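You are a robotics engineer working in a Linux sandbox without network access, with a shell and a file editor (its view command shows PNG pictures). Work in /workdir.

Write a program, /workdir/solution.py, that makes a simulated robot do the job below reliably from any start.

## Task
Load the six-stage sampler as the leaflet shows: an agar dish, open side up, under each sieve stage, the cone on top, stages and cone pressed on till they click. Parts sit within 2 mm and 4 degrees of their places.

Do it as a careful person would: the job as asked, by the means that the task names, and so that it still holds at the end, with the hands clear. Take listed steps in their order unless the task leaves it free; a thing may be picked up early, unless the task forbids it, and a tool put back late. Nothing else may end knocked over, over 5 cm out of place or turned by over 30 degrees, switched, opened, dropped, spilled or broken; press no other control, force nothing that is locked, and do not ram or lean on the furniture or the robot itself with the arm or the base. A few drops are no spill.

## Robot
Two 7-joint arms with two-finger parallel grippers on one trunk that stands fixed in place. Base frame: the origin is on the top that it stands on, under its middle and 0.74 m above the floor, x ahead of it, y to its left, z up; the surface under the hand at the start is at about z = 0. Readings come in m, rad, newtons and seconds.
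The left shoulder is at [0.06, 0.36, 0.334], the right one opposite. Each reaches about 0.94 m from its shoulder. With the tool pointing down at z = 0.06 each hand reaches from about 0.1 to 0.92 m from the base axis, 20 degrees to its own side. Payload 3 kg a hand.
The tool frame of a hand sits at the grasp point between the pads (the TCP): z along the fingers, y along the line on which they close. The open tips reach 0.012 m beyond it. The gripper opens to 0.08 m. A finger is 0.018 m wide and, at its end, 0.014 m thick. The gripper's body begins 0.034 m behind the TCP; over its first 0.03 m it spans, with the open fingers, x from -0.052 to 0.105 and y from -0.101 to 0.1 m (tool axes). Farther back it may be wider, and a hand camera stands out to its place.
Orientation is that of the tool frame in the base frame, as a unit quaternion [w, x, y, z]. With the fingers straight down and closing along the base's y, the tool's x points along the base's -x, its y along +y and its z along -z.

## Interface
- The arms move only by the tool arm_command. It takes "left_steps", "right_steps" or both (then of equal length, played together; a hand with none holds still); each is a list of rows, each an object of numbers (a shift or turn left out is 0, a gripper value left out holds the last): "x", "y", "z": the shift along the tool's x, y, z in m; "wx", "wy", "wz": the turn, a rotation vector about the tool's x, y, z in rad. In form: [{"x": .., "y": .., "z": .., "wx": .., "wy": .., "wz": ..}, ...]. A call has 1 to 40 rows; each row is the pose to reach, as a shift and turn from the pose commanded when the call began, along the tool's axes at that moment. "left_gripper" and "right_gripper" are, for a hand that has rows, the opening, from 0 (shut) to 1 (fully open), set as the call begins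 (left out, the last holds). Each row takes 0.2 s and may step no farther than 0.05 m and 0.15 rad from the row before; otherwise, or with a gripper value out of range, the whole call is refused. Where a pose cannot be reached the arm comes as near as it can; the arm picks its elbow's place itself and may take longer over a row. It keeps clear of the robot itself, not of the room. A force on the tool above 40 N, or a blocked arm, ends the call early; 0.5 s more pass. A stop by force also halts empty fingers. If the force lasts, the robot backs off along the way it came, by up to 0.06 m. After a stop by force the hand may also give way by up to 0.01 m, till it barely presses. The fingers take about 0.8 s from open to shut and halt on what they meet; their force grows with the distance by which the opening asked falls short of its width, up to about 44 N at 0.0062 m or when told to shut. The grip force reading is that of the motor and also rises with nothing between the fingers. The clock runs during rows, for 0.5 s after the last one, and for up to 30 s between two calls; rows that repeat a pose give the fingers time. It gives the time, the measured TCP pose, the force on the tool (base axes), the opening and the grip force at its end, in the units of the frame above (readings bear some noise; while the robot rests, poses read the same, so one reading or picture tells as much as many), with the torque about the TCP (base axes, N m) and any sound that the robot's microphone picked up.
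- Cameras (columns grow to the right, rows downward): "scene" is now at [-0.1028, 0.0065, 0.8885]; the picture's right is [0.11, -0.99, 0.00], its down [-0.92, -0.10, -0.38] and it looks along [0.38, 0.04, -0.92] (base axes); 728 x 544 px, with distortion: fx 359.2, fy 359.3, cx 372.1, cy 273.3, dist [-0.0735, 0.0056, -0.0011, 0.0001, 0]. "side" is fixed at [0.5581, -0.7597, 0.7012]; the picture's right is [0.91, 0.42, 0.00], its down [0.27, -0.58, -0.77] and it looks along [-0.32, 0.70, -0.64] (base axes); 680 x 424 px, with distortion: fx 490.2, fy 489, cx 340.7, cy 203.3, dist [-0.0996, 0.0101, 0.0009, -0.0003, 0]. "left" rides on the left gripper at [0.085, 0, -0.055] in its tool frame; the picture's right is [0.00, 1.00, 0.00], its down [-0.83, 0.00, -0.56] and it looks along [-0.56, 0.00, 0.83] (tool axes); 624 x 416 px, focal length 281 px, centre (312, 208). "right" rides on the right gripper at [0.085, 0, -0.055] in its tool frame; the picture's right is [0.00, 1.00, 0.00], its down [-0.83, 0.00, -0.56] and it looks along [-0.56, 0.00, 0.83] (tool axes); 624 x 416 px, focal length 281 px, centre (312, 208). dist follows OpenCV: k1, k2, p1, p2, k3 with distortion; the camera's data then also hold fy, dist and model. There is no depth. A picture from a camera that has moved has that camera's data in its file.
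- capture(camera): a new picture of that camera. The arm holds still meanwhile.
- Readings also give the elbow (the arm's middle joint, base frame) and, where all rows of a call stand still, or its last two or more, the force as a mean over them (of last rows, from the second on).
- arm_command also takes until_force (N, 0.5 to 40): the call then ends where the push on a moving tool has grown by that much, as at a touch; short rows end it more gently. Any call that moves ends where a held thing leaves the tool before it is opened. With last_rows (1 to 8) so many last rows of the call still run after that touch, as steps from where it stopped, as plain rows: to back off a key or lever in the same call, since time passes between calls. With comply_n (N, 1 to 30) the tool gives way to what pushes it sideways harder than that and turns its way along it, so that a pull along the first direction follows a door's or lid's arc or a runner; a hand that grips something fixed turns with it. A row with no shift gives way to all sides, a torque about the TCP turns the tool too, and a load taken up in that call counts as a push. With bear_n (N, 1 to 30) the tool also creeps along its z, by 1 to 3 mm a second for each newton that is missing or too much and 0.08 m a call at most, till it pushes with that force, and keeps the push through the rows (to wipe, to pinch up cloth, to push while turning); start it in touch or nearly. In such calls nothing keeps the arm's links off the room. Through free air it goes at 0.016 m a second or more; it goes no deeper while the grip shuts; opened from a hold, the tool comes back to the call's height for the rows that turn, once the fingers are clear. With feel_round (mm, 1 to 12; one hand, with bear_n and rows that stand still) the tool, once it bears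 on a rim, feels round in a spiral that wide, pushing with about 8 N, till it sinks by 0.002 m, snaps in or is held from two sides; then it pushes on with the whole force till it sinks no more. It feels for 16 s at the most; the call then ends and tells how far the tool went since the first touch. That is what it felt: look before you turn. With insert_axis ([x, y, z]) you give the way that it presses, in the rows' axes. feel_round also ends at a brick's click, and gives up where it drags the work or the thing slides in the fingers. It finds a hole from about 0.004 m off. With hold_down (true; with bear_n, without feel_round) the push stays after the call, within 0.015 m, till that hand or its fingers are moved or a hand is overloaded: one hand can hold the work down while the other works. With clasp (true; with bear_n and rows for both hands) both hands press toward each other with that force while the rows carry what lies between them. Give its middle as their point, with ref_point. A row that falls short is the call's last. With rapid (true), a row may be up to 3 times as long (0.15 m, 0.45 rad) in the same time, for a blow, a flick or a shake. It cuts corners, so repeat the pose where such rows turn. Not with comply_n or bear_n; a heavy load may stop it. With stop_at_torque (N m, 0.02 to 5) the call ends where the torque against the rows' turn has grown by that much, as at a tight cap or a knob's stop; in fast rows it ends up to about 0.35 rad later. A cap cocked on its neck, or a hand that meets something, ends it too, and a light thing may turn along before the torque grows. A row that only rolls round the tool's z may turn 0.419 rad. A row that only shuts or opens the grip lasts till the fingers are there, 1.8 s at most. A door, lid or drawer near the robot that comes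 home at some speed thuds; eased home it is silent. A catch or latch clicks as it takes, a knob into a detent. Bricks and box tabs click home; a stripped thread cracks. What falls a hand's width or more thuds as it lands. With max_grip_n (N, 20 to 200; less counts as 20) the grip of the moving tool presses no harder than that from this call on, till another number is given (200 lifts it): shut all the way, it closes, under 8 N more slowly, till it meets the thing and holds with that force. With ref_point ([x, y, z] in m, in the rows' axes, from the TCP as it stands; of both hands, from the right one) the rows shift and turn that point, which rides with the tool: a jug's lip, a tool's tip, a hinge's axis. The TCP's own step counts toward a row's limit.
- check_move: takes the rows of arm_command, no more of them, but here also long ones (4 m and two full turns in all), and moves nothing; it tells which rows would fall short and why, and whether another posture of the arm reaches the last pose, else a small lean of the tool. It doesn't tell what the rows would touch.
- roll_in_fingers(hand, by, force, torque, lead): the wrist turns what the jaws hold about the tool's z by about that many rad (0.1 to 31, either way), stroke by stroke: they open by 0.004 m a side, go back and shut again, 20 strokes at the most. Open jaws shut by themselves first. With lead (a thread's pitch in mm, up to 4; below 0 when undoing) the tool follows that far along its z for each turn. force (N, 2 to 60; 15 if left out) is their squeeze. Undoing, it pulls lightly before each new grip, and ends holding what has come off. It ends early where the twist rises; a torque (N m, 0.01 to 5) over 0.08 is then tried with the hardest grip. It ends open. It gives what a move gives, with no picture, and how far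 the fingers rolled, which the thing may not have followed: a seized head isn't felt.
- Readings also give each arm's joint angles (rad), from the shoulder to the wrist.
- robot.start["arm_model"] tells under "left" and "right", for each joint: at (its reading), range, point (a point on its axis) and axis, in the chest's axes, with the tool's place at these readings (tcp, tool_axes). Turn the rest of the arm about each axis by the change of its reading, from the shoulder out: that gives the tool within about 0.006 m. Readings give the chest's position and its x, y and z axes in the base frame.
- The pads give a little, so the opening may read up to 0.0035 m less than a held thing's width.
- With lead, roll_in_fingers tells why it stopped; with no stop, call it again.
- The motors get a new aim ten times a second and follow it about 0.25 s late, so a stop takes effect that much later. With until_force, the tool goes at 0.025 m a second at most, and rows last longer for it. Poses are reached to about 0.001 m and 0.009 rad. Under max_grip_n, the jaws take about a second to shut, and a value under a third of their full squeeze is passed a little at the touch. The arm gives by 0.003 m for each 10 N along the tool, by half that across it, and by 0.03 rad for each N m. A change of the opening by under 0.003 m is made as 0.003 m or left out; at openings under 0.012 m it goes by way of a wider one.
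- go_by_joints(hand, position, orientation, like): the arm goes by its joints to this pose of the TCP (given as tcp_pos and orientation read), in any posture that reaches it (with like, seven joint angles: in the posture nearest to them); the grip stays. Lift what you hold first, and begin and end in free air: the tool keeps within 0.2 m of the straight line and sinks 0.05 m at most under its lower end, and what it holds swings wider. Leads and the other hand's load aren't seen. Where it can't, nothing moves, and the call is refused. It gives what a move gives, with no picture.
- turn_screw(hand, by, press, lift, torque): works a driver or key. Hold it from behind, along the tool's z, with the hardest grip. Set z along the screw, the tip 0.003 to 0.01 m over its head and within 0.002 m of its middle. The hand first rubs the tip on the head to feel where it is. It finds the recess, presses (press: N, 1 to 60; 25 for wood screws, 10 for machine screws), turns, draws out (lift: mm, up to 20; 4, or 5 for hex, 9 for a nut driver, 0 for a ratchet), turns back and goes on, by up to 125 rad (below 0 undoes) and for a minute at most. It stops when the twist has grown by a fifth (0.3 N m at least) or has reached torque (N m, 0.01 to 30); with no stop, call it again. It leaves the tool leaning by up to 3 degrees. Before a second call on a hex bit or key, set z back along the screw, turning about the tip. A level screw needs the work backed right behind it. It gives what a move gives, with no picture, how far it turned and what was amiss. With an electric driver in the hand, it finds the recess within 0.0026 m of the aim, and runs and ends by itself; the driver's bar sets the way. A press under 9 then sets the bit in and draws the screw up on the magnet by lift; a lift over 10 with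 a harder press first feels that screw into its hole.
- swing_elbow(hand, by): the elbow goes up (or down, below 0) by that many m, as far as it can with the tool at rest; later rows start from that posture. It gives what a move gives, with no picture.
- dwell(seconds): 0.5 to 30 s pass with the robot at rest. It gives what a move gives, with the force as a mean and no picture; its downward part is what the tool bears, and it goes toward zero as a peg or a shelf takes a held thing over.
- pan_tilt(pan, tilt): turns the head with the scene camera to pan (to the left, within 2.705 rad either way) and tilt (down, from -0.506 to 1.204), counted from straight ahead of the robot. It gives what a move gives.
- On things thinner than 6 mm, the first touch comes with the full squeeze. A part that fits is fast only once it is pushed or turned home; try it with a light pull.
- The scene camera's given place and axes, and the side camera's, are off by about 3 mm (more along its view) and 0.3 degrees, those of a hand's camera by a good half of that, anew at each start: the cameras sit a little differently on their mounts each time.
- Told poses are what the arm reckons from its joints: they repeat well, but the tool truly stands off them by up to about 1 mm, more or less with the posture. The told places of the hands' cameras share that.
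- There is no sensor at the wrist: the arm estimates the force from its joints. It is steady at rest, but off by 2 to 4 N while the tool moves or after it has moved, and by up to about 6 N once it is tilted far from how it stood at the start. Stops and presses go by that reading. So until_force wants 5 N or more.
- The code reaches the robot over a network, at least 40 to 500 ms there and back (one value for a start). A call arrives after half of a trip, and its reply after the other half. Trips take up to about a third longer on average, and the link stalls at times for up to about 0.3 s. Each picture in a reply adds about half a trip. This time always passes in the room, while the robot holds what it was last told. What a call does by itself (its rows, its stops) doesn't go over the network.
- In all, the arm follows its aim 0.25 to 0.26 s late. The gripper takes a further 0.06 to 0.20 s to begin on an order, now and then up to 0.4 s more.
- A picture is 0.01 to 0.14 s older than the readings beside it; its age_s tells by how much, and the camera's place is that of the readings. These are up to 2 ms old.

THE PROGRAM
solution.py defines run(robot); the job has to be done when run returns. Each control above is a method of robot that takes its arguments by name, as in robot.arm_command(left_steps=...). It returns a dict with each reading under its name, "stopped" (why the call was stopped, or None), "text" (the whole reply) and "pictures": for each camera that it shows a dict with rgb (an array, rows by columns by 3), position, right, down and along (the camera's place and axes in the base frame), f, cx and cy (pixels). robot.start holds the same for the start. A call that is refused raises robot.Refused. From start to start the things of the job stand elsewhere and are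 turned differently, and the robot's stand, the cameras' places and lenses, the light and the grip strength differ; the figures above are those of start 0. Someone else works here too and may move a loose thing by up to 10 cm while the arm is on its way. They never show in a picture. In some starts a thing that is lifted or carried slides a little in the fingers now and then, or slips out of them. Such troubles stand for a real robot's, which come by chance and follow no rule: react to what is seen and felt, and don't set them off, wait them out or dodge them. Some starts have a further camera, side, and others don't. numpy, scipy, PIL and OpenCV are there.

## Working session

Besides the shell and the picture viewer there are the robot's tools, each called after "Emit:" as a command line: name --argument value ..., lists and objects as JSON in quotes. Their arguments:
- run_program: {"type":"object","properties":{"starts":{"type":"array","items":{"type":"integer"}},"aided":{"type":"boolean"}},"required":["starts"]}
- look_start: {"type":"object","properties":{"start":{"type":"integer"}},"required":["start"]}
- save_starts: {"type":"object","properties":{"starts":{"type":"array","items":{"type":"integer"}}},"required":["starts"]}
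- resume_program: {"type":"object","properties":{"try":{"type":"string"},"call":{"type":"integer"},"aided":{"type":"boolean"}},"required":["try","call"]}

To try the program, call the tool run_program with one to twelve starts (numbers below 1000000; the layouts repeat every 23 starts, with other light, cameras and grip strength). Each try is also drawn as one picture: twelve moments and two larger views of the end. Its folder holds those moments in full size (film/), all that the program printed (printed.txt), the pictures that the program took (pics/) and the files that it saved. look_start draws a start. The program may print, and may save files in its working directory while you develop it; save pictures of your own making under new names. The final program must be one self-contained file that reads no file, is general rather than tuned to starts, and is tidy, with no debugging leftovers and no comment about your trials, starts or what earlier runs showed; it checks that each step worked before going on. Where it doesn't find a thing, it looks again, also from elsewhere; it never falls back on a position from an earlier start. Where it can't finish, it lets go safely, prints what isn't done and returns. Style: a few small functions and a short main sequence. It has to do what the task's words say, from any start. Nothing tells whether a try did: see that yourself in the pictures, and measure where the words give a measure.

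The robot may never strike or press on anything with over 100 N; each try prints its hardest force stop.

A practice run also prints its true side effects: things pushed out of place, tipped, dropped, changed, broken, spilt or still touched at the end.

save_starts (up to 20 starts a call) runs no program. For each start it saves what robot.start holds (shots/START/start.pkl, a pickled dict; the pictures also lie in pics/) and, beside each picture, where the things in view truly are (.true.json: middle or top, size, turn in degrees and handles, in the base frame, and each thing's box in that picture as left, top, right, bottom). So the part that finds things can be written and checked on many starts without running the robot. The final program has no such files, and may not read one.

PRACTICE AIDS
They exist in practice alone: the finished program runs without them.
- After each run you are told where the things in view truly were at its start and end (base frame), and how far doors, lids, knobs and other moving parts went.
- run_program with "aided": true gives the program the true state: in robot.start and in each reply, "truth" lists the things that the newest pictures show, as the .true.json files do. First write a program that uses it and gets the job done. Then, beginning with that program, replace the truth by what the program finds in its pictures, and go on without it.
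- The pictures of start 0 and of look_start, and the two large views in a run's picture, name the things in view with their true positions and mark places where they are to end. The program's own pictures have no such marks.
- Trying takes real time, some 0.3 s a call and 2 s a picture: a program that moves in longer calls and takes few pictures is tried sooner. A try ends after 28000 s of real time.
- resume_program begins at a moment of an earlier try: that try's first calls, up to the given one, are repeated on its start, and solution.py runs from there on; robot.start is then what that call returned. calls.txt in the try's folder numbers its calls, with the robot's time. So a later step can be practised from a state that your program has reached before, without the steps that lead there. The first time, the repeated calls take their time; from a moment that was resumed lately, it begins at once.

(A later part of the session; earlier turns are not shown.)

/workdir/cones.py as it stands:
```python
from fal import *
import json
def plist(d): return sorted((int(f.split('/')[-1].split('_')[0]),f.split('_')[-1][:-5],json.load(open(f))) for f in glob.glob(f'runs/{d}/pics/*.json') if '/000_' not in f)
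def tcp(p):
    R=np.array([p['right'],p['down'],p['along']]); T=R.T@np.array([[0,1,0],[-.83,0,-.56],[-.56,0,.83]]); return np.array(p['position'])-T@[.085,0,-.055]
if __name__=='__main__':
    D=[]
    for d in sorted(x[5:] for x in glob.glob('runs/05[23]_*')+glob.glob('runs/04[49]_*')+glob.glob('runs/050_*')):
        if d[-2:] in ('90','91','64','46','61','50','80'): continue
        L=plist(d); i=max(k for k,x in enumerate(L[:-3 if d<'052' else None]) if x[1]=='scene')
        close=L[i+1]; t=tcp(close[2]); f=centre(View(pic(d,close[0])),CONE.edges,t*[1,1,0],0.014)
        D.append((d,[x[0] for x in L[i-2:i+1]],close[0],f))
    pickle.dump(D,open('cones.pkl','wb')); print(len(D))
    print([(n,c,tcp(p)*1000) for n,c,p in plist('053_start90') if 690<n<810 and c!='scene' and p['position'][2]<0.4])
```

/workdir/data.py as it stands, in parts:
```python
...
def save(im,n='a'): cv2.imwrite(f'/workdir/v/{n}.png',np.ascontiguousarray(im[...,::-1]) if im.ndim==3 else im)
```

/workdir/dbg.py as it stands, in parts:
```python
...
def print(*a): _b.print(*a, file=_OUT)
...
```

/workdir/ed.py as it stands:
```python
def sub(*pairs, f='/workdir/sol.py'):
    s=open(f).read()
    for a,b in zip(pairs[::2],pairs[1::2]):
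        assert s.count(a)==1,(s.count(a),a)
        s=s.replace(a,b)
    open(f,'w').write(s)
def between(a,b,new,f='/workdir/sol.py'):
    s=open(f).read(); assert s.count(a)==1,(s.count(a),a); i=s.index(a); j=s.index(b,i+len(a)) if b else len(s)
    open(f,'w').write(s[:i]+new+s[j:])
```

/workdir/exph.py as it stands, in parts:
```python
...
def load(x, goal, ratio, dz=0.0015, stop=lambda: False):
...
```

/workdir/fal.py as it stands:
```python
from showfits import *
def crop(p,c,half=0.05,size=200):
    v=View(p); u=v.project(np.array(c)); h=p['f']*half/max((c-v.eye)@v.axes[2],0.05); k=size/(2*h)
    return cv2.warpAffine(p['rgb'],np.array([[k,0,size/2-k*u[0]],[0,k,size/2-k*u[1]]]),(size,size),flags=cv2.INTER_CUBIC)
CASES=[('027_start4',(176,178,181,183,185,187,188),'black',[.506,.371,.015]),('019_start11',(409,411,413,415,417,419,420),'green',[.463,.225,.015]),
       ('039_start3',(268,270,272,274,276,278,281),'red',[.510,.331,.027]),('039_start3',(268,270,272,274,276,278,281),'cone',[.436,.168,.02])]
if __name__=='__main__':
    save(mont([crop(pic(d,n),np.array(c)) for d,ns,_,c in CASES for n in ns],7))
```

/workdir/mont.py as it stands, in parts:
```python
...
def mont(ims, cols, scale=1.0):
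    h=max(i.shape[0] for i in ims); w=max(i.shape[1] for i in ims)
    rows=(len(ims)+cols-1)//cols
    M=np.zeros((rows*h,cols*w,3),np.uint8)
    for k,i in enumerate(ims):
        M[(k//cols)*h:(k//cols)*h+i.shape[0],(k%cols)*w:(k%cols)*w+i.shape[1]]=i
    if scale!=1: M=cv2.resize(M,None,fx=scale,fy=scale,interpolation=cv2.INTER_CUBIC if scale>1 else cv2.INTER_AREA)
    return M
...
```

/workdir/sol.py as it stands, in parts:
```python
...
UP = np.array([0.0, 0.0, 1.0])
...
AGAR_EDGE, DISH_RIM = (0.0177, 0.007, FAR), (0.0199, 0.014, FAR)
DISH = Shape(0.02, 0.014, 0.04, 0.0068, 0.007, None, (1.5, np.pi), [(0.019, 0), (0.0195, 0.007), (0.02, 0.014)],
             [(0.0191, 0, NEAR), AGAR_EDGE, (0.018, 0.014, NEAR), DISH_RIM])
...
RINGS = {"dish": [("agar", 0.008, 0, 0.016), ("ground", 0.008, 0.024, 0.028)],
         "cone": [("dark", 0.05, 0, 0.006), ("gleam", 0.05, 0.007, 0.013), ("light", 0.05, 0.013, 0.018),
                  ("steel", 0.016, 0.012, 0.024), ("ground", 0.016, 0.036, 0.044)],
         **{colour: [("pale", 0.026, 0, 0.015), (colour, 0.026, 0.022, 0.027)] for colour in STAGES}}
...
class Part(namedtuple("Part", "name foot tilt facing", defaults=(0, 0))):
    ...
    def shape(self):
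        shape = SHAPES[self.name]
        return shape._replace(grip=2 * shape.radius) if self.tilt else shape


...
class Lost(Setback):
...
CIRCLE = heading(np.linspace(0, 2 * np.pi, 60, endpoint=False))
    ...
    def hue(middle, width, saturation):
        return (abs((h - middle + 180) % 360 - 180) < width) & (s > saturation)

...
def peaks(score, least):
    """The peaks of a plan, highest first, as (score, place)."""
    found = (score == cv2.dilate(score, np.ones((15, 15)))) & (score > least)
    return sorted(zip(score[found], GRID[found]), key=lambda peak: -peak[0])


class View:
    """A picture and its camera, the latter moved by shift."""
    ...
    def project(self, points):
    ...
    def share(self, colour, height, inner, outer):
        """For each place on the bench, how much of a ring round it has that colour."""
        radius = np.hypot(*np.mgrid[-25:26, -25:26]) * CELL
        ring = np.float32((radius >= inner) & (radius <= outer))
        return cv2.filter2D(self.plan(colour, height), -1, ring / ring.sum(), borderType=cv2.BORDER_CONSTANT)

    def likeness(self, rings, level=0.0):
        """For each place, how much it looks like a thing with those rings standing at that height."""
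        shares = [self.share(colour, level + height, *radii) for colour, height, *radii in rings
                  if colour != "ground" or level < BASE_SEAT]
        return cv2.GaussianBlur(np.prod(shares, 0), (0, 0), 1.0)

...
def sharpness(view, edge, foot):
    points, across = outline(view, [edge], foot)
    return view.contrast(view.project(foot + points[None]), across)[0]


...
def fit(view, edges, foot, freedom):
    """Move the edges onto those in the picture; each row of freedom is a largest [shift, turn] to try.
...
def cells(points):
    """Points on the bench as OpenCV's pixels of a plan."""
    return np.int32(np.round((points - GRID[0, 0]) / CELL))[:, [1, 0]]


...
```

```bash
cd /workdir && cp sol.py solution.py && cp sol.py sol_v8.py && grep -c '' solution.py && grep -n 'open(\|pickle\|truth' solution.py; df -h . | tail -1
```

```text
1041
/dev/vda        252G  5.8G   76G   8% /
```

Emit:
run_program --starts '[104,105,106,107,108,109,110,111,112,113,114]'

```text
start 104: the program ran to its end; ended at 847 s after 663 calls; force stops 0; side effects: none; picture: runs/056_start104/film.png
truly, at the start (base frame, m): small agar dish middle [0.495, -0.326, 0.007], turned -169.0 degrees; small agar dish middle [0.422, -0.043, 0.007], turned 136.0 degrees; small agar dish middle [0.246, -0.159, 0.007], turned -91.0 degrees; small agar dish middle [0.235, -0.097, 0.007], turned -84.0 degrees; small agar dish middle [0.517, -0.2, 0.007], turned -35.0 degrees; small agar dish middle [0.301, -0.464, 0.007], turned 171.0 degrees; sieve stage middle [0.269, 0.459, 0.015], turned -51.0 degrees; sieve stage middle [0.355, 0.161, 0.015], turned -31.0 degrees; sieve stage middle [0.404, 0.406, 0.015], turned 153.0 degrees; sieve stage middle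 [0.487, 0.292, 0.015], turned -8.0 degrees; sieve stage middle [0.183, 0.266, 0.015], turned -177.0 degrees; sieve stage middle [0.421, 0.045, 0.015], turned 115.0 degrees; inlet cone middle [0.44, 0.127, 0.026], turned -88.0 degrees; leaflet middle [0.672, 0.133, 0.133], turned -89.0 degrees; dish tray middle [0.367, -0.248, 0.005], turned -91.0 degrees
truly, at the end (base frame, m): small agar dish middle [0.302, 0.007, 0.137], turned -46.0 degrees; small agar dish middle [0.301, 0.008, 0.065], turned -124.0 degrees; small agar dish middle [0.302, 0.008, 0.089], turned -144.0 degrees; small agar dish middle [0.301, 0.008, 0.041], turned -53.0 degrees; small agar dish middle [0.301, 0.008, 0.113], turned 88.0 degrees; small agar dish middle [0.302, 0.008, 0.162], turned -109.0 degrees; sieve stage middle [0.301, 0.008, 0.049], turned -124.0 degrees; sieve stage middle [0.301, 0.008, 0.073], turned 9.0 degrees; sieve stage middle [0.301, 0.008, 0.097], turned 90.0 degrees; sieve stage middle [0.301, 0.008, 0.121], turned -56.0 degrees; sieve stage middle [0.301, 0.008, 0.146], turned 166.0 degrees; sieve stage middle [0.301, 0.008, 0.17], turned -165.0 degrees; inlet cone middle [0.301, 0.008, 0.205], turned -112.0 degrees; dish tray middle [0.367, -0.248, 0.005], turned -91.0 degrees
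The sampler is loaded.

start 105: the program ran to its end; ended at 1000 s after 578 calls; force stops 0; side effects: none; picture: runs/056_start105/film.png
truly, at the start (base frame, m): small agar dish middle [0.149, 0.03, 0.007], turned -168.0 degrees; small agar dish middle [0.476, -0.139, 0.007], turned 141.0 degrees; small agar dish middle [0.339, -0.31, 0.007], turned -73.0 degrees; small agar dish middle [0.239, 0.031, 0.007], turned -154.0 degrees; small agar dish middle [0.325, -0.081, 0.011], turned 56.0 degrees; small agar dish middle [0.154, -0.17, 0.007], turned 70.0 degrees; sieve stage middle [0.481, 0.287, 0.015], turned -10.0 degrees; sieve stage middle [0.49, 0.468, 0.015], turned 161.0 degrees; sieve stage middle [0.201, 0.279, 0.015], turned -61.0 degrees; sieve stage middle [0.275, 0.362, 0.015], turned -167.0 degrees; sieve stage middle [0.222, 0.178, 0.015], turned -70.0 degrees; inlet cone middle [0.535, -0.07, 0.026], turned -13.0 degrees; dish tray middle [0.356, -0.079, 0.005], turned -97.0 degrees; leaflet middle [0.676, 0.37, 0.133], turned -91.0 degrees
truly, at the end (base frame, m): small agar dish middle [0.317, 0.182, 0.065], turned -172.0 degrees; small agar dish middle [0.317, 0.181, 0.113], turned -82.0 degrees; small agar dish middle [0.316, 0.181, 0.161], turned -18.0 degrees; small agar dish middle [0.316, 0.182, 0.041], turned -171.0 degrees; small agar dish middle [0.317, 0.182, 0.089], turned 41.0 degrees; small agar dish middle [0.316, 0.182, 0.137], turned 115.0 degrees; sieve stage middle [0.316, 0.182, 0.049], turned -35.0 degrees; sieve stage middle [0.316, 0.182, 0.073], turned 37.0 degrees; sieve stage middle [0.316, 0.182, 0.097], turned -108.0 degrees; sieve stage middle [0.316, 0.182, 0.121], turned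 157.0 degrees; sieve stage middle [0.316, 0.182, 0.145], turned 139.0 degrees; sieve stage middle [0.316, 0.182, 0.169], turned -18.0 degrees; inlet cone middle [0.316, 0.182, 0.205], turned -83.0 degrees
Another try with the purple part: it is not where it was looked for.
The sampler is loaded.

start 106: the program ran to its end; ended at 845 s after 656 calls; force stops 0; side effects: none; picture: runs/056_start106/film.png
truly, at the start (base frame, m): small agar dish middle [0.329, -0.265, 0.007], turned 67.0 degrees; small agar dish middle [0.411, -0.283, 0.007], turned -37.0 degrees; small agar dish middle [0.149, 0.053, 0.007], turned 16.0 degrees; small agar dish middle [0.373, 0.085, 0.007], turned -36.0 degrees; small agar dish middle [0.488, -0.053, 0.007], turned -122.0 degrees; small agar dish middle [0.111, -0.198, 0.007], turned 131.0 degrees; sieve stage middle [0.417, 0.372, 0.015], turned 46.0 degrees; sieve stage middle [0.324, 0.405, 0.015], turned -146.0 degrees; sieve stage middle [0.406, 0.583, 0.015], turned 43.0 degrees; sieve stage middle [0.439, 0.456, 0.015], turned -178.0 degrees; sieve stage middle [0.172, 0.298, 0.015], turned 88.0 degrees; sieve stage middle [0.232, 0.573, 0.015], turned 77.0 degrees; inlet cone middle [0.463, 0.267, 0.026], turned -47.0 degrees; leaflet middle [0.634, 0.359, 0.133], turned -91.0 degrees
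truly, at the end (base frame, m): small agar dish middle [0.281, 0.165, 0.137], turned 56.0 degrees; small agar dish middle [0.281, 0.165, 0.162], turned -8.0 degrees; small agar dish middle [0.281, 0.166, 0.065], turned 5.0 degrees; small agar dish middle [0.281, 0.166, 0.041], turned -1.0 degrees; small agar dish middle [0.281, 0.166, 0.089], turned -47.0 degrees; sieve stage middle [0.281, 0.165, 0.049], turned 62.0 degrees; sieve stage middle [0.281, 0.165, 0.073], turned 163.0 degrees; sieve stage middle [0.281, 0.165, 0.097], turned -31.0 degrees; sieve stage middle [0.281, 0.165, 0.121], turned 126.0 degrees; sieve stage middle [0.281, 0.165, 0.146], turned 77.0 degrees; sieve stage middle [0.281, 0.165, 0.17], turned -16.0 degrees; inlet cone middle [0.281, 0.165, 0.205], turned -75.0 degrees; leaflet middle [0.634, 0.359, 0.133], turned -91.0 degrees
The sampler is loaded.

start 107: the program ran to its end; ended at 969 s after 670 calls; force stops 0; side effects: none; picture: runs/056_start107/film.png
truly, at the start (base frame, m): small agar dish middle [0.193, -0.19, 0.007], turned 162.0 degrees; small agar dish middle [0.502, -0.055, 0.007], turned -54.0 degrees; small agar dish middle [0.577, 0.005, 0.007], turned -172.0 degrees; small agar dish middle [0.4, -0.037, 0.011], turned -7.0 degrees; small agar dish middle [0.396, -0.323, 0.007], turned -158.0 degrees; small agar dish middle [0.486, -0.213, 0.007], turned -40.0 degrees; sieve stage middle [0.359, 0.36, 0.015], turned -16.0 degrees; sieve stage middle [0.19, 0.014, 0.015], turned 146.0 degrees; sieve stage middle [0.232, 0.323, 0.015], turned -146.0 degrees; sieve stage middle [0.32, 0.223, 0.015], turned -174.0 degrees; sieve stage middle [0.294, 0.447, 0.015], turned -123.0 degrees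; sieve stage middle [0.35, 0.051, 0.015], turned 151.0 degrees; inlet cone middle [0.119, 0.135, 0.026], turned -31.0 degrees; dish tray middle [0.358, -0.146, 0.005], turned -86.0 degrees; leaflet middle [0.602, 0.277, 0.133], turned -85.0 degrees
truly, at the end (base frame, m): small agar dish middle [0.27, 0.103, 0.089], turned -138.0 degrees; small agar dish middle [0.271, 0.104, 0.065], turned -31.0 degrees; small agar dish middle [0.271, 0.103, 0.113], turned 179.0 degrees; small agar dish middle [0.27, 0.103, 0.041], turned 9.0 degrees; small agar dish middle [0.27, 0.103, 0.161], turned -21.0 degrees; small agar dish middle [0.27, 0.102, 0.137], turned 84.0 degrees; sieve stage middle [0.27, 0.103, 0.049], turned -58.0 degrees; sieve stage middle [0.27, 0.103, 0.073], turned 150.0 degrees; sieve stage middle [0.27, 0.103, 0.097], turned -155.0 degrees; sieve stage middle [0.27, 0.103, 0.121], turned 112.0 degrees; sieve stage middle [0.27, 0.103, 0.145], turned 158.0 degrees; sieve stage middle [0.27, 0.103, 0.17], turned 102.0 degrees; inlet cone middle [0.27, 0.103, 0.205], turned -15.0 degrees
Another try with the dish part: the left arm did not arrive (stopped in row 7 (left hand): the held thing left the tool; the commanded pose is now the measured one).
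Another try with the dish part: the fingers did not close on it.
Another try with the blue part: it left the fingers.
Another try with the blue part: it is not where it was looked for.
The sampler is loaded.

start 108: the program ran to its end; ended at 1086 s after 809 calls; force stops 0; side effects: none; picture: runs/056_start108/film.png
truly, at the start (base frame, m): small agar dish middle [0.136, -0.058, 0.007], turned 30.0 degrees; small agar dish middle [0.188, 0.148, 0.007], turned 10.0 degrees; small agar dish middle [0.347, 0.132, 0.007], turned -46.0 degrees; small agar dish middle [0.449, -0.141, 0.007], turned 107.0 degrees; small agar dish middle [0.569, 0.097, 0.007], turned 149.0 degrees; small agar dish middle [0.172, 0.06, 0.007], turned -16.0 degrees; sieve stage middle [0.443, 0.564, 0.015], turned 122.0 degrees; sieve stage middle [0.171, 0.259, 0.015], turned 70.0 degrees; sieve stage middle [0.151, 0.553, 0.015], turned -128.0 degrees; sieve stage middle [0.343, 0.514, 0.015], turned 136.0 degrees; sieve stage middle [0.309, 0.332, 0.015], turned 26.0 degrees; sieve stage middle [0.456, 0.349, 0.015], turned -71.0 degrees; inlet cone middle [0.439, 0.242, 0.026], turned -172.0 degrees; leaflet middle [0.641, 0.397, 0.133], turned -92.0 degrees; dish tray middle [0.333, -0.053, 0.005], turned -96.0 degrees
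truly, at the end (base frame, m): small agar dish middle [0.291, 0.208, 0.137], turned 76.0 degrees; small agar dish middle [0.291, 0.207, 0.041], turned -32.0 degrees; small agar dish middle [0.292, 0.207, 0.065], turned -51.0 degrees; small agar dish middle [0.291, 0.208, 0.161], turned -109.0 degrees; small agar dish middle [0.292, 0.208, 0.113], turned 175.0 degrees; small agar dish middle [0.292, 0.207, 0.089], turned -23.0 degrees; sieve stage middle [0.291, 0.208, 0.049], turned 61.0 degrees; sieve stage middle [0.291, 0.208, 0.073], turned 135.0 degrees; sieve stage middle [0.291, 0.208, 0.097], turned 134.0 degrees; sieve stage middle [0.291, 0.208, 0.121], turned 74.0 degrees; sieve stage middle [0.291, 0.208, 0.145], turned -25.0 degrees; sieve stage middle [0.291, 0.208, 0.169], turned -131.0 degrees; inlet cone middle [0.291, 0.208, 0.205], turned -79.0 degrees; leaflet middle [0.641, 0.397, 0.133], turned -92.0 degrees
Another try with the dish part: the fingers did not close on it.
Another try with the purple part: the hand met something on its way down.
Another try with the cone part: it left the fingers.
Another try with the cone part: it is not where it was looked for.
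The sampler is loaded.

start 109: the program ran to its end; ended at 1083 s after 749 calls; force stops 0; side effects: none; picture: runs/056_start109/film.png
truly, at the start (base frame, m): small agar dish middle [0.397, -0.15, 0.011], turned 176.0 degrees; small agar dish middle [0.202, -0.088, 0.007], turned -52.0 degrees; small agar dish middle [0.476, -0.12, 0.007], turned -73.0 degrees; small agar dish middle [0.409, 0.244, 0.007], turned -160.0 degrees; small agar dish middle [0.136, 0.052, 0.007], turned -121.0 degrees; small agar dish middle [0.291, -0.107, 0.011], turned 111.0 degrees; sieve stage middle [0.382, 0.318, 0.015], turned -72.0 degrees; sieve stage middle [0.318, 0.599, 0.015], turned -76.0 degrees; sieve stage middle [0.3, 0.479, 0.015], turned -7.0 degrees; sieve stage middle [0.171, 0.281, 0.015], turned -4.0 degrees; sieve stage middle [0.333, 0.395, 0.015], turned -170.0 degrees; inlet cone middle [0.398, 0.123, 0.026], turned 114.0 degrees; dish tray middle [0.355, -0.072, 0.005], turned -88.0 degrees; leaflet middle [0.593, 0.369, 0.133], turned -90.0 degrees
truly, at the end (base frame, m): small agar dish middle [0.255, 0.183, 0.137], turned -129.0 degrees; small agar dish middle [0.255, 0.183, 0.089], turned -35.0 degrees; small agar dish middle [0.255, 0.182, 0.161], turned 54.0 degrees; small agar dish middle [0.255, 0.182, 0.065], turned -106.0 degrees; small agar dish middle [0.255, 0.182, 0.041], turned -156.0 degrees; small agar dish middle [0.255, 0.182, 0.113], turned 159.0 degrees; sieve stage middle [0.255, 0.182, 0.049], turned 172.0 degrees; sieve stage middle [0.255, 0.182, 0.073], turned -106.0 degrees; sieve stage middle [0.255, 0.182, 0.097], turned -162.0 degrees; sieve stage middle [0.255, 0.182, 0.121], turned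 -110.0 degrees; sieve stage middle [0.255, 0.182, 0.145], turned -66.0 degrees; sieve stage middle [0.255, 0.182, 0.169], turned 141.0 degrees; inlet cone middle [0.255, 0.182, 0.204], turned 129.0 degrees; leaflet middle [0.593, 0.369, 0.133], turned -90.0 degrees
Another try with the dish part: the fingers did not close on it.
Another try with the dish part: the right arm did not arrive (stopped in row 1 (right hand): the held thing left the tool; the commanded pose is now the measured one).
Another try with the dish part: it is not where it was looked for.
Another try with the yellow part: the left arm did not arrive (stopped in row 10 (left hand): the held thing left the tool; the commanded pose is now the measured one).
Another try with the yellow part: it is not where it was looked for.
The sampler is loaded.

start 110: the program ran to its end; ended at 865 s after 625 calls; force stops 0; side effects: none; picture: runs/056_start110/film.png
truly, at the start (base frame, m): small agar dish middle [0.427, 0.097, 0.007], turned 161.0 degrees; small agar dish middle [0.247, -0.097, 0.011], turned 163.0 degrees; small agar dish middle [0.337, -0.438, 0.007], turned -86.0 degrees; small agar dish middle [0.6, -0.046, 0.007], turned -161.0 degrees; small agar dish middle [0.283, -0.257, 0.011], turned 46.0 degrees; small agar dish middle [0.446, -0.042, 0.007], turned -138.0 degrees; sieve stage middle [0.103, 0.207, 0.015], turned 64.0 degrees; sieve stage middle [0.257, 0.19, 0.015], turned 60.0 degrees; sieve stage middle [0.372, 0.44, 0.015], turned -137.0 degrees; sieve stage middle [0.328, 0.334, 0.015], turned 46.0 degrees; sieve stage middle [0.158, 0.063, 0.015], turned -72.0 degrees; sieve stage middle [0.42, 0.305, 0.015], turned -99.0 degrees; inlet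 cone middle [0.363, 0.21, 0.026], turned -119.0 degrees; leaflet middle [0.634, 0.233, 0.133], turned -88.0 degrees
truly, at the end (base frame, m): small agar dish middle [0.281, 0.047, 0.041], turned -150.0 degrees; small agar dish middle [0.282, 0.048, 0.161], turned 159.0 degrees; small agar dish middle [0.282, 0.047, 0.137], turned -9.0 degrees; small agar dish middle [0.283, 0.048, 0.113], turned -160.0 degrees; small agar dish middle [0.283, 0.048, 0.089], turned 108.0 degrees; small agar dish middle [0.282, 0.047, 0.065], turned -117.0 degrees; sieve stage middle [0.282, 0.048, 0.049], turned 100.0 degrees; sieve stage middle [0.282, 0.048, 0.073], turned 69.0 degrees; sieve stage middle [0.282, 0.048, 0.097], turned 155.0 degrees; sieve stage middle [0.282, 0.048, 0.121], turned 48.0 degrees; sieve stage middle [0.282, 0.048, 0.145], turned -9.0 degrees; sieve stage middle [0.282, 0.048, 0.17], turned -162.0 degrees; inlet cone middle [0.282, 0.048, 0.205], turned -153.0 degrees
Another try with the yellow part: it left the fingers.
Another try with the yellow part: it is not where it was looked for.
The sampler is loaded.

start 111: the program ran to its end; ended at 877 s after 594 calls; force stops 0; side effects: none; picture: runs/056_start111/film.png
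truly, at the start (base frame, m): small agar dish middle [0.285, -0.272, 0.011], turned -101.0 degrees; small agar dish middle [0.351, -0.19, 0.011], turned -65.0 degrees; small agar dish middle [0.329, -0.38, 0.011], turned 179.0 degrees; small agar dish middle [0.476, -0.189, 0.007], turned -152.0 degrees; small agar dish middle [0.455, 0.017, 0.007], turned 157.0 degrees; small agar dish middle [0.142, -0.156, 0.007], turned 173.0 degrees; sieve stage middle [0.425, 0.386, 0.015], turned -150.0 degrees; sieve stage middle [0.441, 0.155, 0.015], turned 130.0 degrees; sieve stage middle [0.333, 0.226, 0.015], turned 51.0 degrees; sieve stage middle [0.293, 0.096, 0.015], turned 105.0 degrees; sieve stage middle [0.145, 0.061, 0.015], turned -85.0 degrees; sieve stage middle [0.243, 0.289, 0.015], turned -47.0 degrees; inlet cone middle [0.086, 0.196, 0.026], turned -169.0 degrees; leaflet middle [0.602, 0.121, 0.133], turned -93.0 degrees
truly, at the end (base frame, m): small agar dish middle [0.255, -0.013, 0.113], turned -36.0 degrees; small agar dish middle [0.255, -0.012, 0.089], turned 44.0 degrees; small agar dish middle [0.255, -0.012, 0.161], turned -159.0 degrees; small agar dish middle [0.255, -0.013, 0.137], turned -114.0 degrees; small agar dish middle [0.255, -0.012, 0.065], turned 110.0 degrees; small agar dish middle [0.255, -0.012, 0.041], turned -143.0 degrees; sieve stage middle [0.255, -0.012, 0.049], turned 160.0 degrees; sieve stage middle [0.255, -0.012, 0.073], turned 96.0 degrees; sieve stage middle [0.255, -0.012, 0.097], turned 6.0 degrees; sieve stage middle [0.255, -0.012, 0.121], turned 128.0 degrees; sieve stage middle [0.255, -0.012, 0.145], turned -125.0 degrees; sieve stage middle [0.255, -0.012, 0.17], turned -88.0 degrees; inlet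 cone middle [0.255, -0.012, 0.205], turned -150.0 degrees; dish tray middle [0.315, -0.289, 0.005], turned -95.0 degrees
The sampler is loaded.

start 112: the program ran to its end; ended at 963 s after 800 calls; force stops 0; side effects: none; picture: runs/056_start112/film.png
truly, at the start (base frame, m): small agar dish middle [0.165, 0.161, 0.007], turned -157.0 degrees; small agar dish middle [0.322, 0.007, 0.011], turned 6.0 degrees; small agar dish middle [0.477, -0.049, 0.007], turned 116.0 degrees; small agar dish middle [0.155, 0.03, 0.007], turned 124.0 degrees; small agar dish middle [0.309, -0.155, 0.011], turned -114.0 degrees; small agar dish middle [0.241, 0.126, 0.007], turned -64.0 degrees; sieve stage middle [0.405, 0.435, 0.015], turned 77.0 degrees; sieve stage middle [0.364, 0.537, 0.015], turned 57.0 degrees; sieve stage middle [0.501, 0.523, 0.015], turned 85.0 degrees; sieve stage middle [0.196, 0.66, 0.015], turned 147.0 degrees; sieve stage middle [0.202, 0.506, 0.015], turned -117.0 degrees; sieve stage middle [0.39, 0.14, 0.015], turned 37.0 degrees; inlet cone middle [0.352, 0.309, 0.026], turned -27.0 degrees; dish tray middle [0.333, -0.052, 0.005], turned -95.0 degrees; leaflet middle [0.654, 0.304, 0.133], turned -94.0 degrees
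truly, at the end (base frame, m): small agar dish middle [0.284, 0.208, 0.065], turned -167.0 degrees; small agar dish middle [0.284, 0.207, 0.089], turned 85.0 degrees; small agar dish middle [0.477, -0.049, 0.007], turned 116.0 degrees; small agar dish middle [0.284, 0.208, 0.113], turned 125.0 degrees; small agar dish middle [0.309, -0.155, 0.011], turned -114.0 degrees; small agar dish middle [0.284, 0.208, 0.041], turned -139.0 degrees; sieve stage middle [0.284, 0.208, 0.049], turned 31.0 degrees; sieve stage middle [0.284, 0.208, 0.073], turned -7.0 degrees; sieve stage middle [0.284, 0.208, 0.097], turned 40.0 degrees; sieve stage middle [0.289, 0.611, 0.015], turned 135.0 degrees; sieve stage middle [0.202, 0.506, 0.015], turned -117.0 degrees; sieve stage middle [0.39, 0.14, 0.015], turned 37.0 degrees; inlet cone middle [0.352, 0.309, 0.026], turned -27.0 degrees
Another try with the green part: the left arm did not arrive (stopped in row 6 (left hand): the held thing left the tool; the commanded pose is now the measured one).
Another try with the green part: it is not where it was looked for.
Another try with the green part: it is not where it was looked for.
Another try with the green part: it is not where it was looked for.
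Another try with the green part: it is not where it was looked for.
Another try with the green part: it is not where it was looked for.
Another try with the green part: it is not where it was looked for.
Another try with the green part: it is not where it was looked for.
Another try with the green part: it is not where it was looked for.
Another try with the green part: it is not where it was looked for.
Another try with the green part: it is not where it was looked for.
Another try with the green part: it is not where it was looked for.
Another try with the green part: it is not where it was looked for.
Another try with the green part: it is not where it was looked for.
Not loaded: green, dish, yellow, dish, red, cone; it failed too often.

start 113: the program ran to its end; ended at 831 s after 597 calls; force stops 0; side effects: none; picture: runs/056_start113/film.png
truly, at the start (base frame, m): small agar dish middle [0.43, -0.005, 0.011], turned 161.0 degrees; small agar dish middle [0.127, -0.188, 0.007], turned -64.0 degrees; small agar dish middle [0.411, -0.105, 0.011], turned 9.0 degrees; small agar dish middle [0.504, 0.029, 0.007], turned -16.0 degrees; small agar dish middle [0.107, 0.015, 0.007], turned 63.0 degrees; small agar dish middle [0.463, -0.216, 0.011], turned -35.0 degrees; sieve stage middle [0.354, 0.284, 0.015], turned 162.0 degrees; sieve stage middle [0.452, 0.191, 0.015], turned -135.0 degrees; sieve stage middle [0.33, 0.448, 0.015], turned 3.0 degrees; sieve stage middle [0.256, 0.398, 0.015], turned -156.0 degrees; sieve stage middle [0.252, 0.6, 0.015], turned -132.0 degrees; sieve stage middle [0.262, 0.263, 0.015], turned -126.0 degrees; inlet cone middle [0.454, 0.302, 0.026], turned 73.0 degrees; leaflet middle [0.629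, 0.331, 0.133], turned -80.0 degrees; dish tray middle [0.388, -0.119, 0.005], turned -84.0 degrees
truly, at the end (base frame, m): small agar dish middle [0.294, 0.128, 0.041], turned -121.0 degrees; small agar dish middle [0.294, 0.129, 0.137], turned -25.0 degrees; small agar dish middle [0.293, 0.128, 0.113], turned -23.0 degrees; small agar dish middle [0.293, 0.128, 0.089], turned 21.0 degrees; small agar dish middle [0.293, 0.129, 0.065], turned 130.0 degrees; small agar dish middle [0.293, 0.128, 0.161], turned 113.0 degrees; sieve stage middle [0.293, 0.128, 0.049], turned 160.0 degrees; sieve stage middle [0.293, 0.128, 0.073], turned -113.0 degrees; sieve stage middle [0.293, 0.128, 0.097], turned -59.0 degrees; sieve stage middle [0.293, 0.128, 0.121], turned 148.0 degrees; sieve stage middle [0.293, 0.128, 0.145], turned 132.0 degrees; sieve stage middle [0.293, 0.128, 0.17], turned -132.0 degrees; inlet cone middle [0.293, 0.128, 0.205], turned 37.0 degrees; leaflet middle [0.629, 0.331, 0.133], turned -80.0 degrees
The sampler is loaded.

start 114: the program ran to its end; ended at 1234 s after 717 calls; force stops 0; side effects: none; picture: runs/056_start114/film.png
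truly, at the start (base frame, m): small agar dish middle [0.311, -0.049, 0.007], turned 123.0 degrees; small agar dish middle [0.25, -0.433, 0.007], turned 133.0 degrees; small agar dish middle [0.503, -0.082, 0.007], turned 89.0 degrees; small agar dish middle [0.377, 0.078, 0.007], turned -172.0 degrees; small agar dish middle [0.06, -0.084, 0.007], turned 117.0 degrees; small agar dish middle [0.312, -0.159, 0.011], turned -81.0 degrees; sieve stage middle [0.283, 0.115, 0.015], turned 19.0 degrees; sieve stage middle [0.215, 0.376, 0.015], turned 82.0 degrees; sieve stage middle [0.327, 0.203, 0.015], turned -172.0 degrees; sieve stage middle [0.37, 0.299, 0.015], turned -119.0 degrees; sieve stage middle [0.089, 0.119, 0.015], turned -160.0 degrees; sieve stage middle [0.22, 0.288, 0.015], turned -34.0 degrees; inlet cone middle [0.06, 0.224, 0.026], turned 30.0 degrees; leaflet middle [0.544, 0.188, 0.133], turned -84.0 degrees
truly, at the end (base frame, m): small agar dish middle [0.187, 0.021, 0.041], turned 162.0 degrees; small agar dish middle [0.186, 0.021, 0.162], turned -135.0 degrees; small agar dish middle [0.186, 0.021, 0.137], turned -130.0 degrees; small agar dish middle [0.186, 0.022, 0.089], turned 151.0 degrees; small agar dish middle [0.186, 0.021, 0.065], turned 97.0 degrees; small agar dish middle [0.187, 0.022, 0.113], turned -14.0 degrees; sieve stage middle [0.186, 0.021, 0.049], turned 0.0 degrees; sieve stage middle [0.186, 0.021, 0.073], turned -28.0 degrees; sieve stage middle [0.186, 0.021, 0.097], turned 149.0 degrees; sieve stage middle [0.186, 0.021, 0.121], turned -136.0 degrees; sieve stage middle [0.186, 0.021, 0.146], turned 137.0 degrees; sieve stage middle [0.186, 0.021, 0.17], turned -99.0 degrees; inlet cone middle [0.186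, 0.021, 0.205], turned 41.0 degrees
Another try with the dish part: the left arm did not arrive (stopped in row 8 (left hand): the held thing left the tool; the commanded pose is now the measured one).
Another try with the dish part: it is not where it was looked for.
Another try with the green part: the left arm did not arrive (stopped in row 12 (left hand): the held thing left the tool; the commanded pose is now the measured one).
Another try with the green part: it is not where it was looked for.
The sampler is loaded.
```

```bash
cd /workdir && cat > t8.py <<'E'
from cones import *
d='056_start112'; L=plist(d); C=[(n,p) for n,c,p in L if c!='scene' and p['position'][2]<0.35][-13:]
print([(n,*np.int32(tcp(p)*1000).tolist()) for n,p in C])
f=np.array([.289,.611,0]); S=[n for n,c,p in L][-4:-1]
for n in S+[c[0] for c in C[-3:]]:
    v=View(pic(d,n)); j,i=cells(f[None])[0]
    print(n,[(round(float(s),2),p[:2]*1000) for s,p in peaks(v.likeness(RINGS['green']),0.2)],np.array([v.share(*r)[i,j] for r in RINGS['green']]))
save(mont([crop(pic(d,n),f+0.015*UP,0.06,150) for n in S+[c[0] for c in C[-3:]]],6))
E
python t8.py
```

```text
[(452, 283, 209, 186), (465, 288, 611, 78), (478, 287, 612, 79), (518, 290, 606, 83), (557, 288, 611, 80), (570, 288, 612, 80), (610, 289, 613, 83), (664, 287, 610, 79), (680, 291, 612, 80), (720, 292, 610, 81), (768, 289, 609, 78), (793, 288, 610, 79), (834, 291, 607, 81)]
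811 [] [-0.  0.]
813 [] [-0.  0.]
814 [(0.55, array([288., 608.])), (0.2, array([254., 580.]))] [1.  0.6]
768 [] [0.   0.21]
793 [] [0.   0.14]
834 [] [0. 0.]
```

View /workdir/v/a.png

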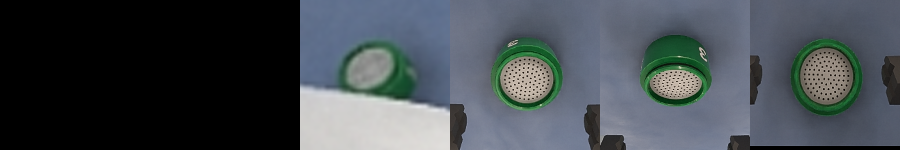

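```bash
cd /workdir && cat > t8.py <<'E'
from cones import *
d='056_start112'; L=plist(d); out=[]
ns=[n for n,c,p in L if c=='left']
for n in ns[:2]+[465,768,834]:
    p=pic(d,n); rgb=np.float32(p['rgb'])+1; r,g,b=rgb.reshape(-1,3).T
    m=(b > 1.3 * r) & (b < 2.3 * r) & (g > 1.05 * r) & (g > 40); v=View(p); u=np.int32(v.project(np.array([.289,.611,.026]))); q=np.int32(v.project(np.array([.289,.611,0])+0.05*CIRCLE[::10]))
    gain=np.array([0.44, 0.52, 0.68])/np.median(rgb.reshape(-1,3)[m],0); sv=np.median(rgb[u[1]-8:u[1]+8,u[0]-8:u[0]+8].reshape(-1,3),0)
    print(n,'share',round(m.mean(),3),'ref',np.median(rgb.reshape(-1,3)[m],0),'bench round it',np.median(rgb[q[:,1].clip(0,415),q[:,0].clip(0,623)],0),'sieve',sv,sv*gain)
    im=p['rgb'].copy(); im.reshape(-1,3)[m]=(255,0,0); out.append(cv2.resize(im,(210,140),interpolation=cv2.INTER_AREA))
save(mont(out,5))
E
python t8.py 2>&1 | grep -v -i 'warn\|ret = \|return _'
```

```text
7 share 0.013 ref [113. 123. 147.] bench round it [109.5 117.5 138.5] sieve [111. 119. 140.] [0.43 0.5  0.65]
13 share 0.009 ref [102. 112. 134.] bench round it [112.  120.  139.5] sieve [nan nan nan] [nan nan nan]
465 share 0.024 ref [ 51. 116.  70.] bench round it [ 95.5 103.  119.5] sieve [183. 170. 158.] [1.58 0.76 1.53]
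768 share 0.013 ref [ 44. 100.  64.] bench round it [105.5 112.  129.5] sieve [194. 181. 167.] [1.94 0.94 1.77]
834 share 0.015 ref [30.  86.  46.5] bench round it [ 81.   87.5 102.5] sieve [151. 140. 129.] [2.21 0.85 1.89]
```

View /workdir/v/a.png

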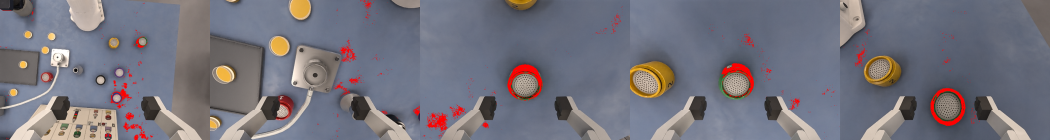

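```bash
cd /workdir && cat > wb.py <<'E'
from cones import *
import os
R=[]; seen=set()
for d in sorted((x[5:] for x in glob.glob('runs/*_start*')),reverse=True):
    s=d.split('start')[1]
    if s in seen or d<'019': continue
    L=plist(d)
    if not L or L[0][0]>20: continue
    seen.add(s)
    for cam in ('left','right','scene'):
        n=next((n for n,c,p in L if c==cam),None)
        if n is None: continue
        p=pic(d,n); v=View(p); P=np.mgrid[.2:.5:.01,-.3:.6:.01,0:1].reshape(3,-1).T; u=np.int32(v.project(P)); H,W=p['rgb'].shape[:2]
        u=u[(u>=0).all(1)&(u<[W,H]).all(1)]; c=np.log(np.float32(p['rgb'][u[:,1],u[:,0]])+1); l=c[:,2]-c[:,0]; k=abs(l-np.percentile(l,75))<0.12
        R.append((d,cam,float(np.median(l[k])),float(np.median((c@[-.62,1,-.38])[k])),float(np.exp(np.median(c[k,1])))))
pickle.dump(R,open('wb.pkl','wb'))
A=np.array([r[2:] for r in R]); print(len(R),A.mean(0),A.std(0)); 
for k in range(3): print(np.sort(A[:,k])[[0,1,2,3,-4,-3,-2,-1]])
R.sort(key=lambda r:r[2]); print([r[:2] for r in R[:3]+R[-3:]])
E
python wb.py
```

```text
189 [  0.43   0.01 119.3 ] [ 0.06  0.02 14.09]
[0.21 0.3  0.31 0.31 0.54 0.55 0.56 0.59]
[-0.04 -0.03 -0.03 -0.03  0.04  0.04  0.04  0.05]
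[ 70.  90.  92.  93. 148. 154. 161. 164.]
[('056_start112', 'left'), ('052_start75', 'right'), ('053_start89', 'right'), ('053_start88', 'scene'), ('041_start0', 'scene'), ('056_start114', 'scene')]
```

```bash
cd /workdir && cat > wb2.py <<'E'
from cones import *
R={(d,c):l for d,c,l,*_ in pickle.load(open('wb.pkl','rb'))}
def old(c):
    r,g,b=c.T; return (b > 1.3 * r) & (b < 2.3 * r) & (g > 1.05 * r) & (g > 40)
def mk(q,w):
    def f(c):
        l,t=(np.log(c)@[[-1,-.62],[0,1],[1,-.38]]).T; m=(l>0.08)&(l<0.9)&(abs(t)<0.1)&(c[:,1]>30)
        return m&(l>np.percentile(l[m],q)-w) if m.any() else m
    return f
F={'old':old,'90/.2':mk(90,.2),'95/.25':mk(95,.25),'90/.25':mk(90,.25),'85/.2':mk(85,.2)}
E={(k,s):[] for k in F for s in (None,.18,.68)}; names=[]
for d in ('056_start112','052_start75','053_start89','053_start88','056_start114','056_start111','052_start76','056_start104'):
    for n,cam,_ in plist(d):
        if _['position'][2]>0.45 and n%3: continue
        c0=np.float32(pic(d,n)['rgb'][::4,::4].reshape(-1,3))+1; names.append((d,n))
        for s in (None,.18,.68):
            k=0 if s is None else s-R[d,cam]; c=c0*np.exp([-.38*k,0,.62*k])
            for name,f in F.items():
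                m=f(c); x=np.log(np.median(c[m],0)) if m.any() else np.zeros(3)
                E[name,s].append(np.hypot(x[2]-x[0]-R[d,cam]-k,x@[-.62,1,-.38]))
print(len(names))
for k,e in E.items(): e=np.array(e); print(k,np.percentile(e,[50,99,100]),(e>0.15).sum(),names[e.argmax()])
E
python wb2.py
```

```text
523
('old', None) [0.02 0.86 0.95] 15 ('056_start112', 793)
('old', 0.18) [0.3  1.02 1.37] 401 ('052_start75', 194)
('old', 0.68) [0.04 0.3  0.3 ] 54 ('053_start88', 63)
('90/.2', None) [0.02 0.04 0.05] 0 ('056_start114', 644)
('90/.2', 0.18) [0.02 0.04 0.05] 0 ('056_start114', 644)
('90/.2', 0.68) [0.02 0.04 0.05] 0 ('056_start114', 644)
('95/.25', None) [0.02 0.04 0.05] 0 ('056_start114', 644)
('95/.25', 0.18) [0.02 0.04 0.05] 0 ('056_start114', 644)
('95/.25', 0.68) [0.02 0.04 0.05] 0 ('056_start114', 644)
('90/.25', None) [0.02 0.04 0.05] 0 ('056_start114', 644)
('90/.25', 0.18) [0.02 0.04 0.05] 0 ('056_start114', 644)
('90/.25', 0.68) [0.02 0.04 0.05] 0 ('056_start114', 644)
('85/.2', None) [0.02 0.04 0.05] 0 ('056_start114', 644)
('85/.2', 0.18) [0.02 0.04 0.05] 0 ('056_start114', 644)
('85/.2', 0.68) [0.02 0.04 0.05] 0 ('056_start114', 644)
```

```bash
cd /workdir && cat > e.py <<'E'
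from ed import *
between("def colour_masks(","    def hue(",'''def balanced(rgb):
    """The picture without the camera's colour cast, judged by the bench top: the bluest of the large surfaces."""
    pixels = rgb[::3, ::3].reshape(-1, 3)
    blueness, tint = (np.log(pixels) @ [[-1, -0.62], [0, 1], [1, -0.38]]).T
    bluish = (blueness > 0.08) & (blueness < 0.9) & (abs(tint) < 0.1) & (pixels[:, 1] > 30)
    if not bluish.any():
        return rgb / 255
    bench = bluish & (blueness > np.percentile(blueness[bluish], 90) - 0.25)
    return np.float32(rgb * [0.44, 0.52, 0.68] / np.median(pixels[bench], 0))


def colour_masks(rgb, centimetre):
    """Sort the pixels by colour; a centimetre spans about so many of them."""
    h, s, v = cv2.split(cv2.cvtColor(cv2.GaussianBlur(balanced(rgb), (0, 0), 0.6), cv2.COLOR_RGB2HSV))

''')
E
python e.py; cat > marg.py <<'E'
from cones import *
S={}; RT=[]
for d in sorted(x[5:] for x in glob.glob('runs/05[236]_*'))[int(sys.argv[1])::2]:
    L=plist(d)
    for k,(n,c,p) in enumerate(L):
        if k>12 and L[k-1][1]=='scene' and c!='scene' and tcp(p)[2]<0.115:
            v=View(pic(d,n)); t=tcp(p); best=(0,'none',None)
            for name in RINGS:
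                for s,q in peaks(v.likeness(RINGS[name]),0.15):
                    if np.linalg.norm((q-t)[:2])<0.016 and s>best[0]: best=(float(s),name,q)
            S.setdefault(best[1],[]).append((round(best[0],2),d[-3:],n))
            if best[1]=='dish':
                r=[]
                for z in (0,0.004):
                    f,_,sc=fit(v,DISH.edges,best[2]+z*UP,0.014*np.eye(6)[:2]); r.append((sc,float(sharpness(v,AGAR_EDGE,f)/sharpness(v,DISH_RIM,f))))
                RT.append((round(max(r)[1],2),d[-3:],n))
pickle.dump((S,RT),open(f'/tmp/marg{sys.argv[1]}.pkl','wb'))
E
python marg.py 0 & python marg.py 1; wait; python - <<'E'
import pickle
(a,r),(b,q)=[pickle.load(open(f'/tmp/marg{k}.pkl','rb')) for k in (0,1)]
for k in {*a,*b}: x=sorted(a.get(k,[])+b.get(k,[])); print(k,len(x),x[:3])
print(sorted(r+q)[:4])
E
```

```text
red 34 [(0.59, 't71', 630), (0.61, '104', 624), (0.61, 't81', 570)]
purple 39 [(0.63, 't71', 114), (0.74, '107', 220), (0.74, '113', 221)]
none 12 [(0, '105', 220), (0, '108', 740), (0, '108', 790)]
cone 39 [(0.23, 't90', 970), (0.26, 't90', 758), (0.35, 't90', 858)]
dish 214 [(0.69, 't76', 189), (0.69, 't84', 96), (0.7, 't91', 587)]
green 48 [(0.66, 't87', 373), (0.68, '112', 610), (0.68, '112', 720)]
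yellow 41 [(0.63, '109', 119), (0.63, 't69', 545), (0.63, 't89', 470)]
blue 37 [(0.65, 't91', 343), (0.68, '107', 372), (0.69, '107', 336)]
black 38 [(0.2, 't90', 942), (0.22, 't90', 845), (0.22, 't90', 1009)]
[(0.59, '110', 342), (0.59, 't75', 97), (0.63, 't87', 489), (0.63, 't90', 182)]
```

```bash
cd /workdir && cp sol.py solution.py && cp sol.py sol_v9.py && awk 'length>120{print NR": "$0}' solution.py
```

```text
(no output)
```

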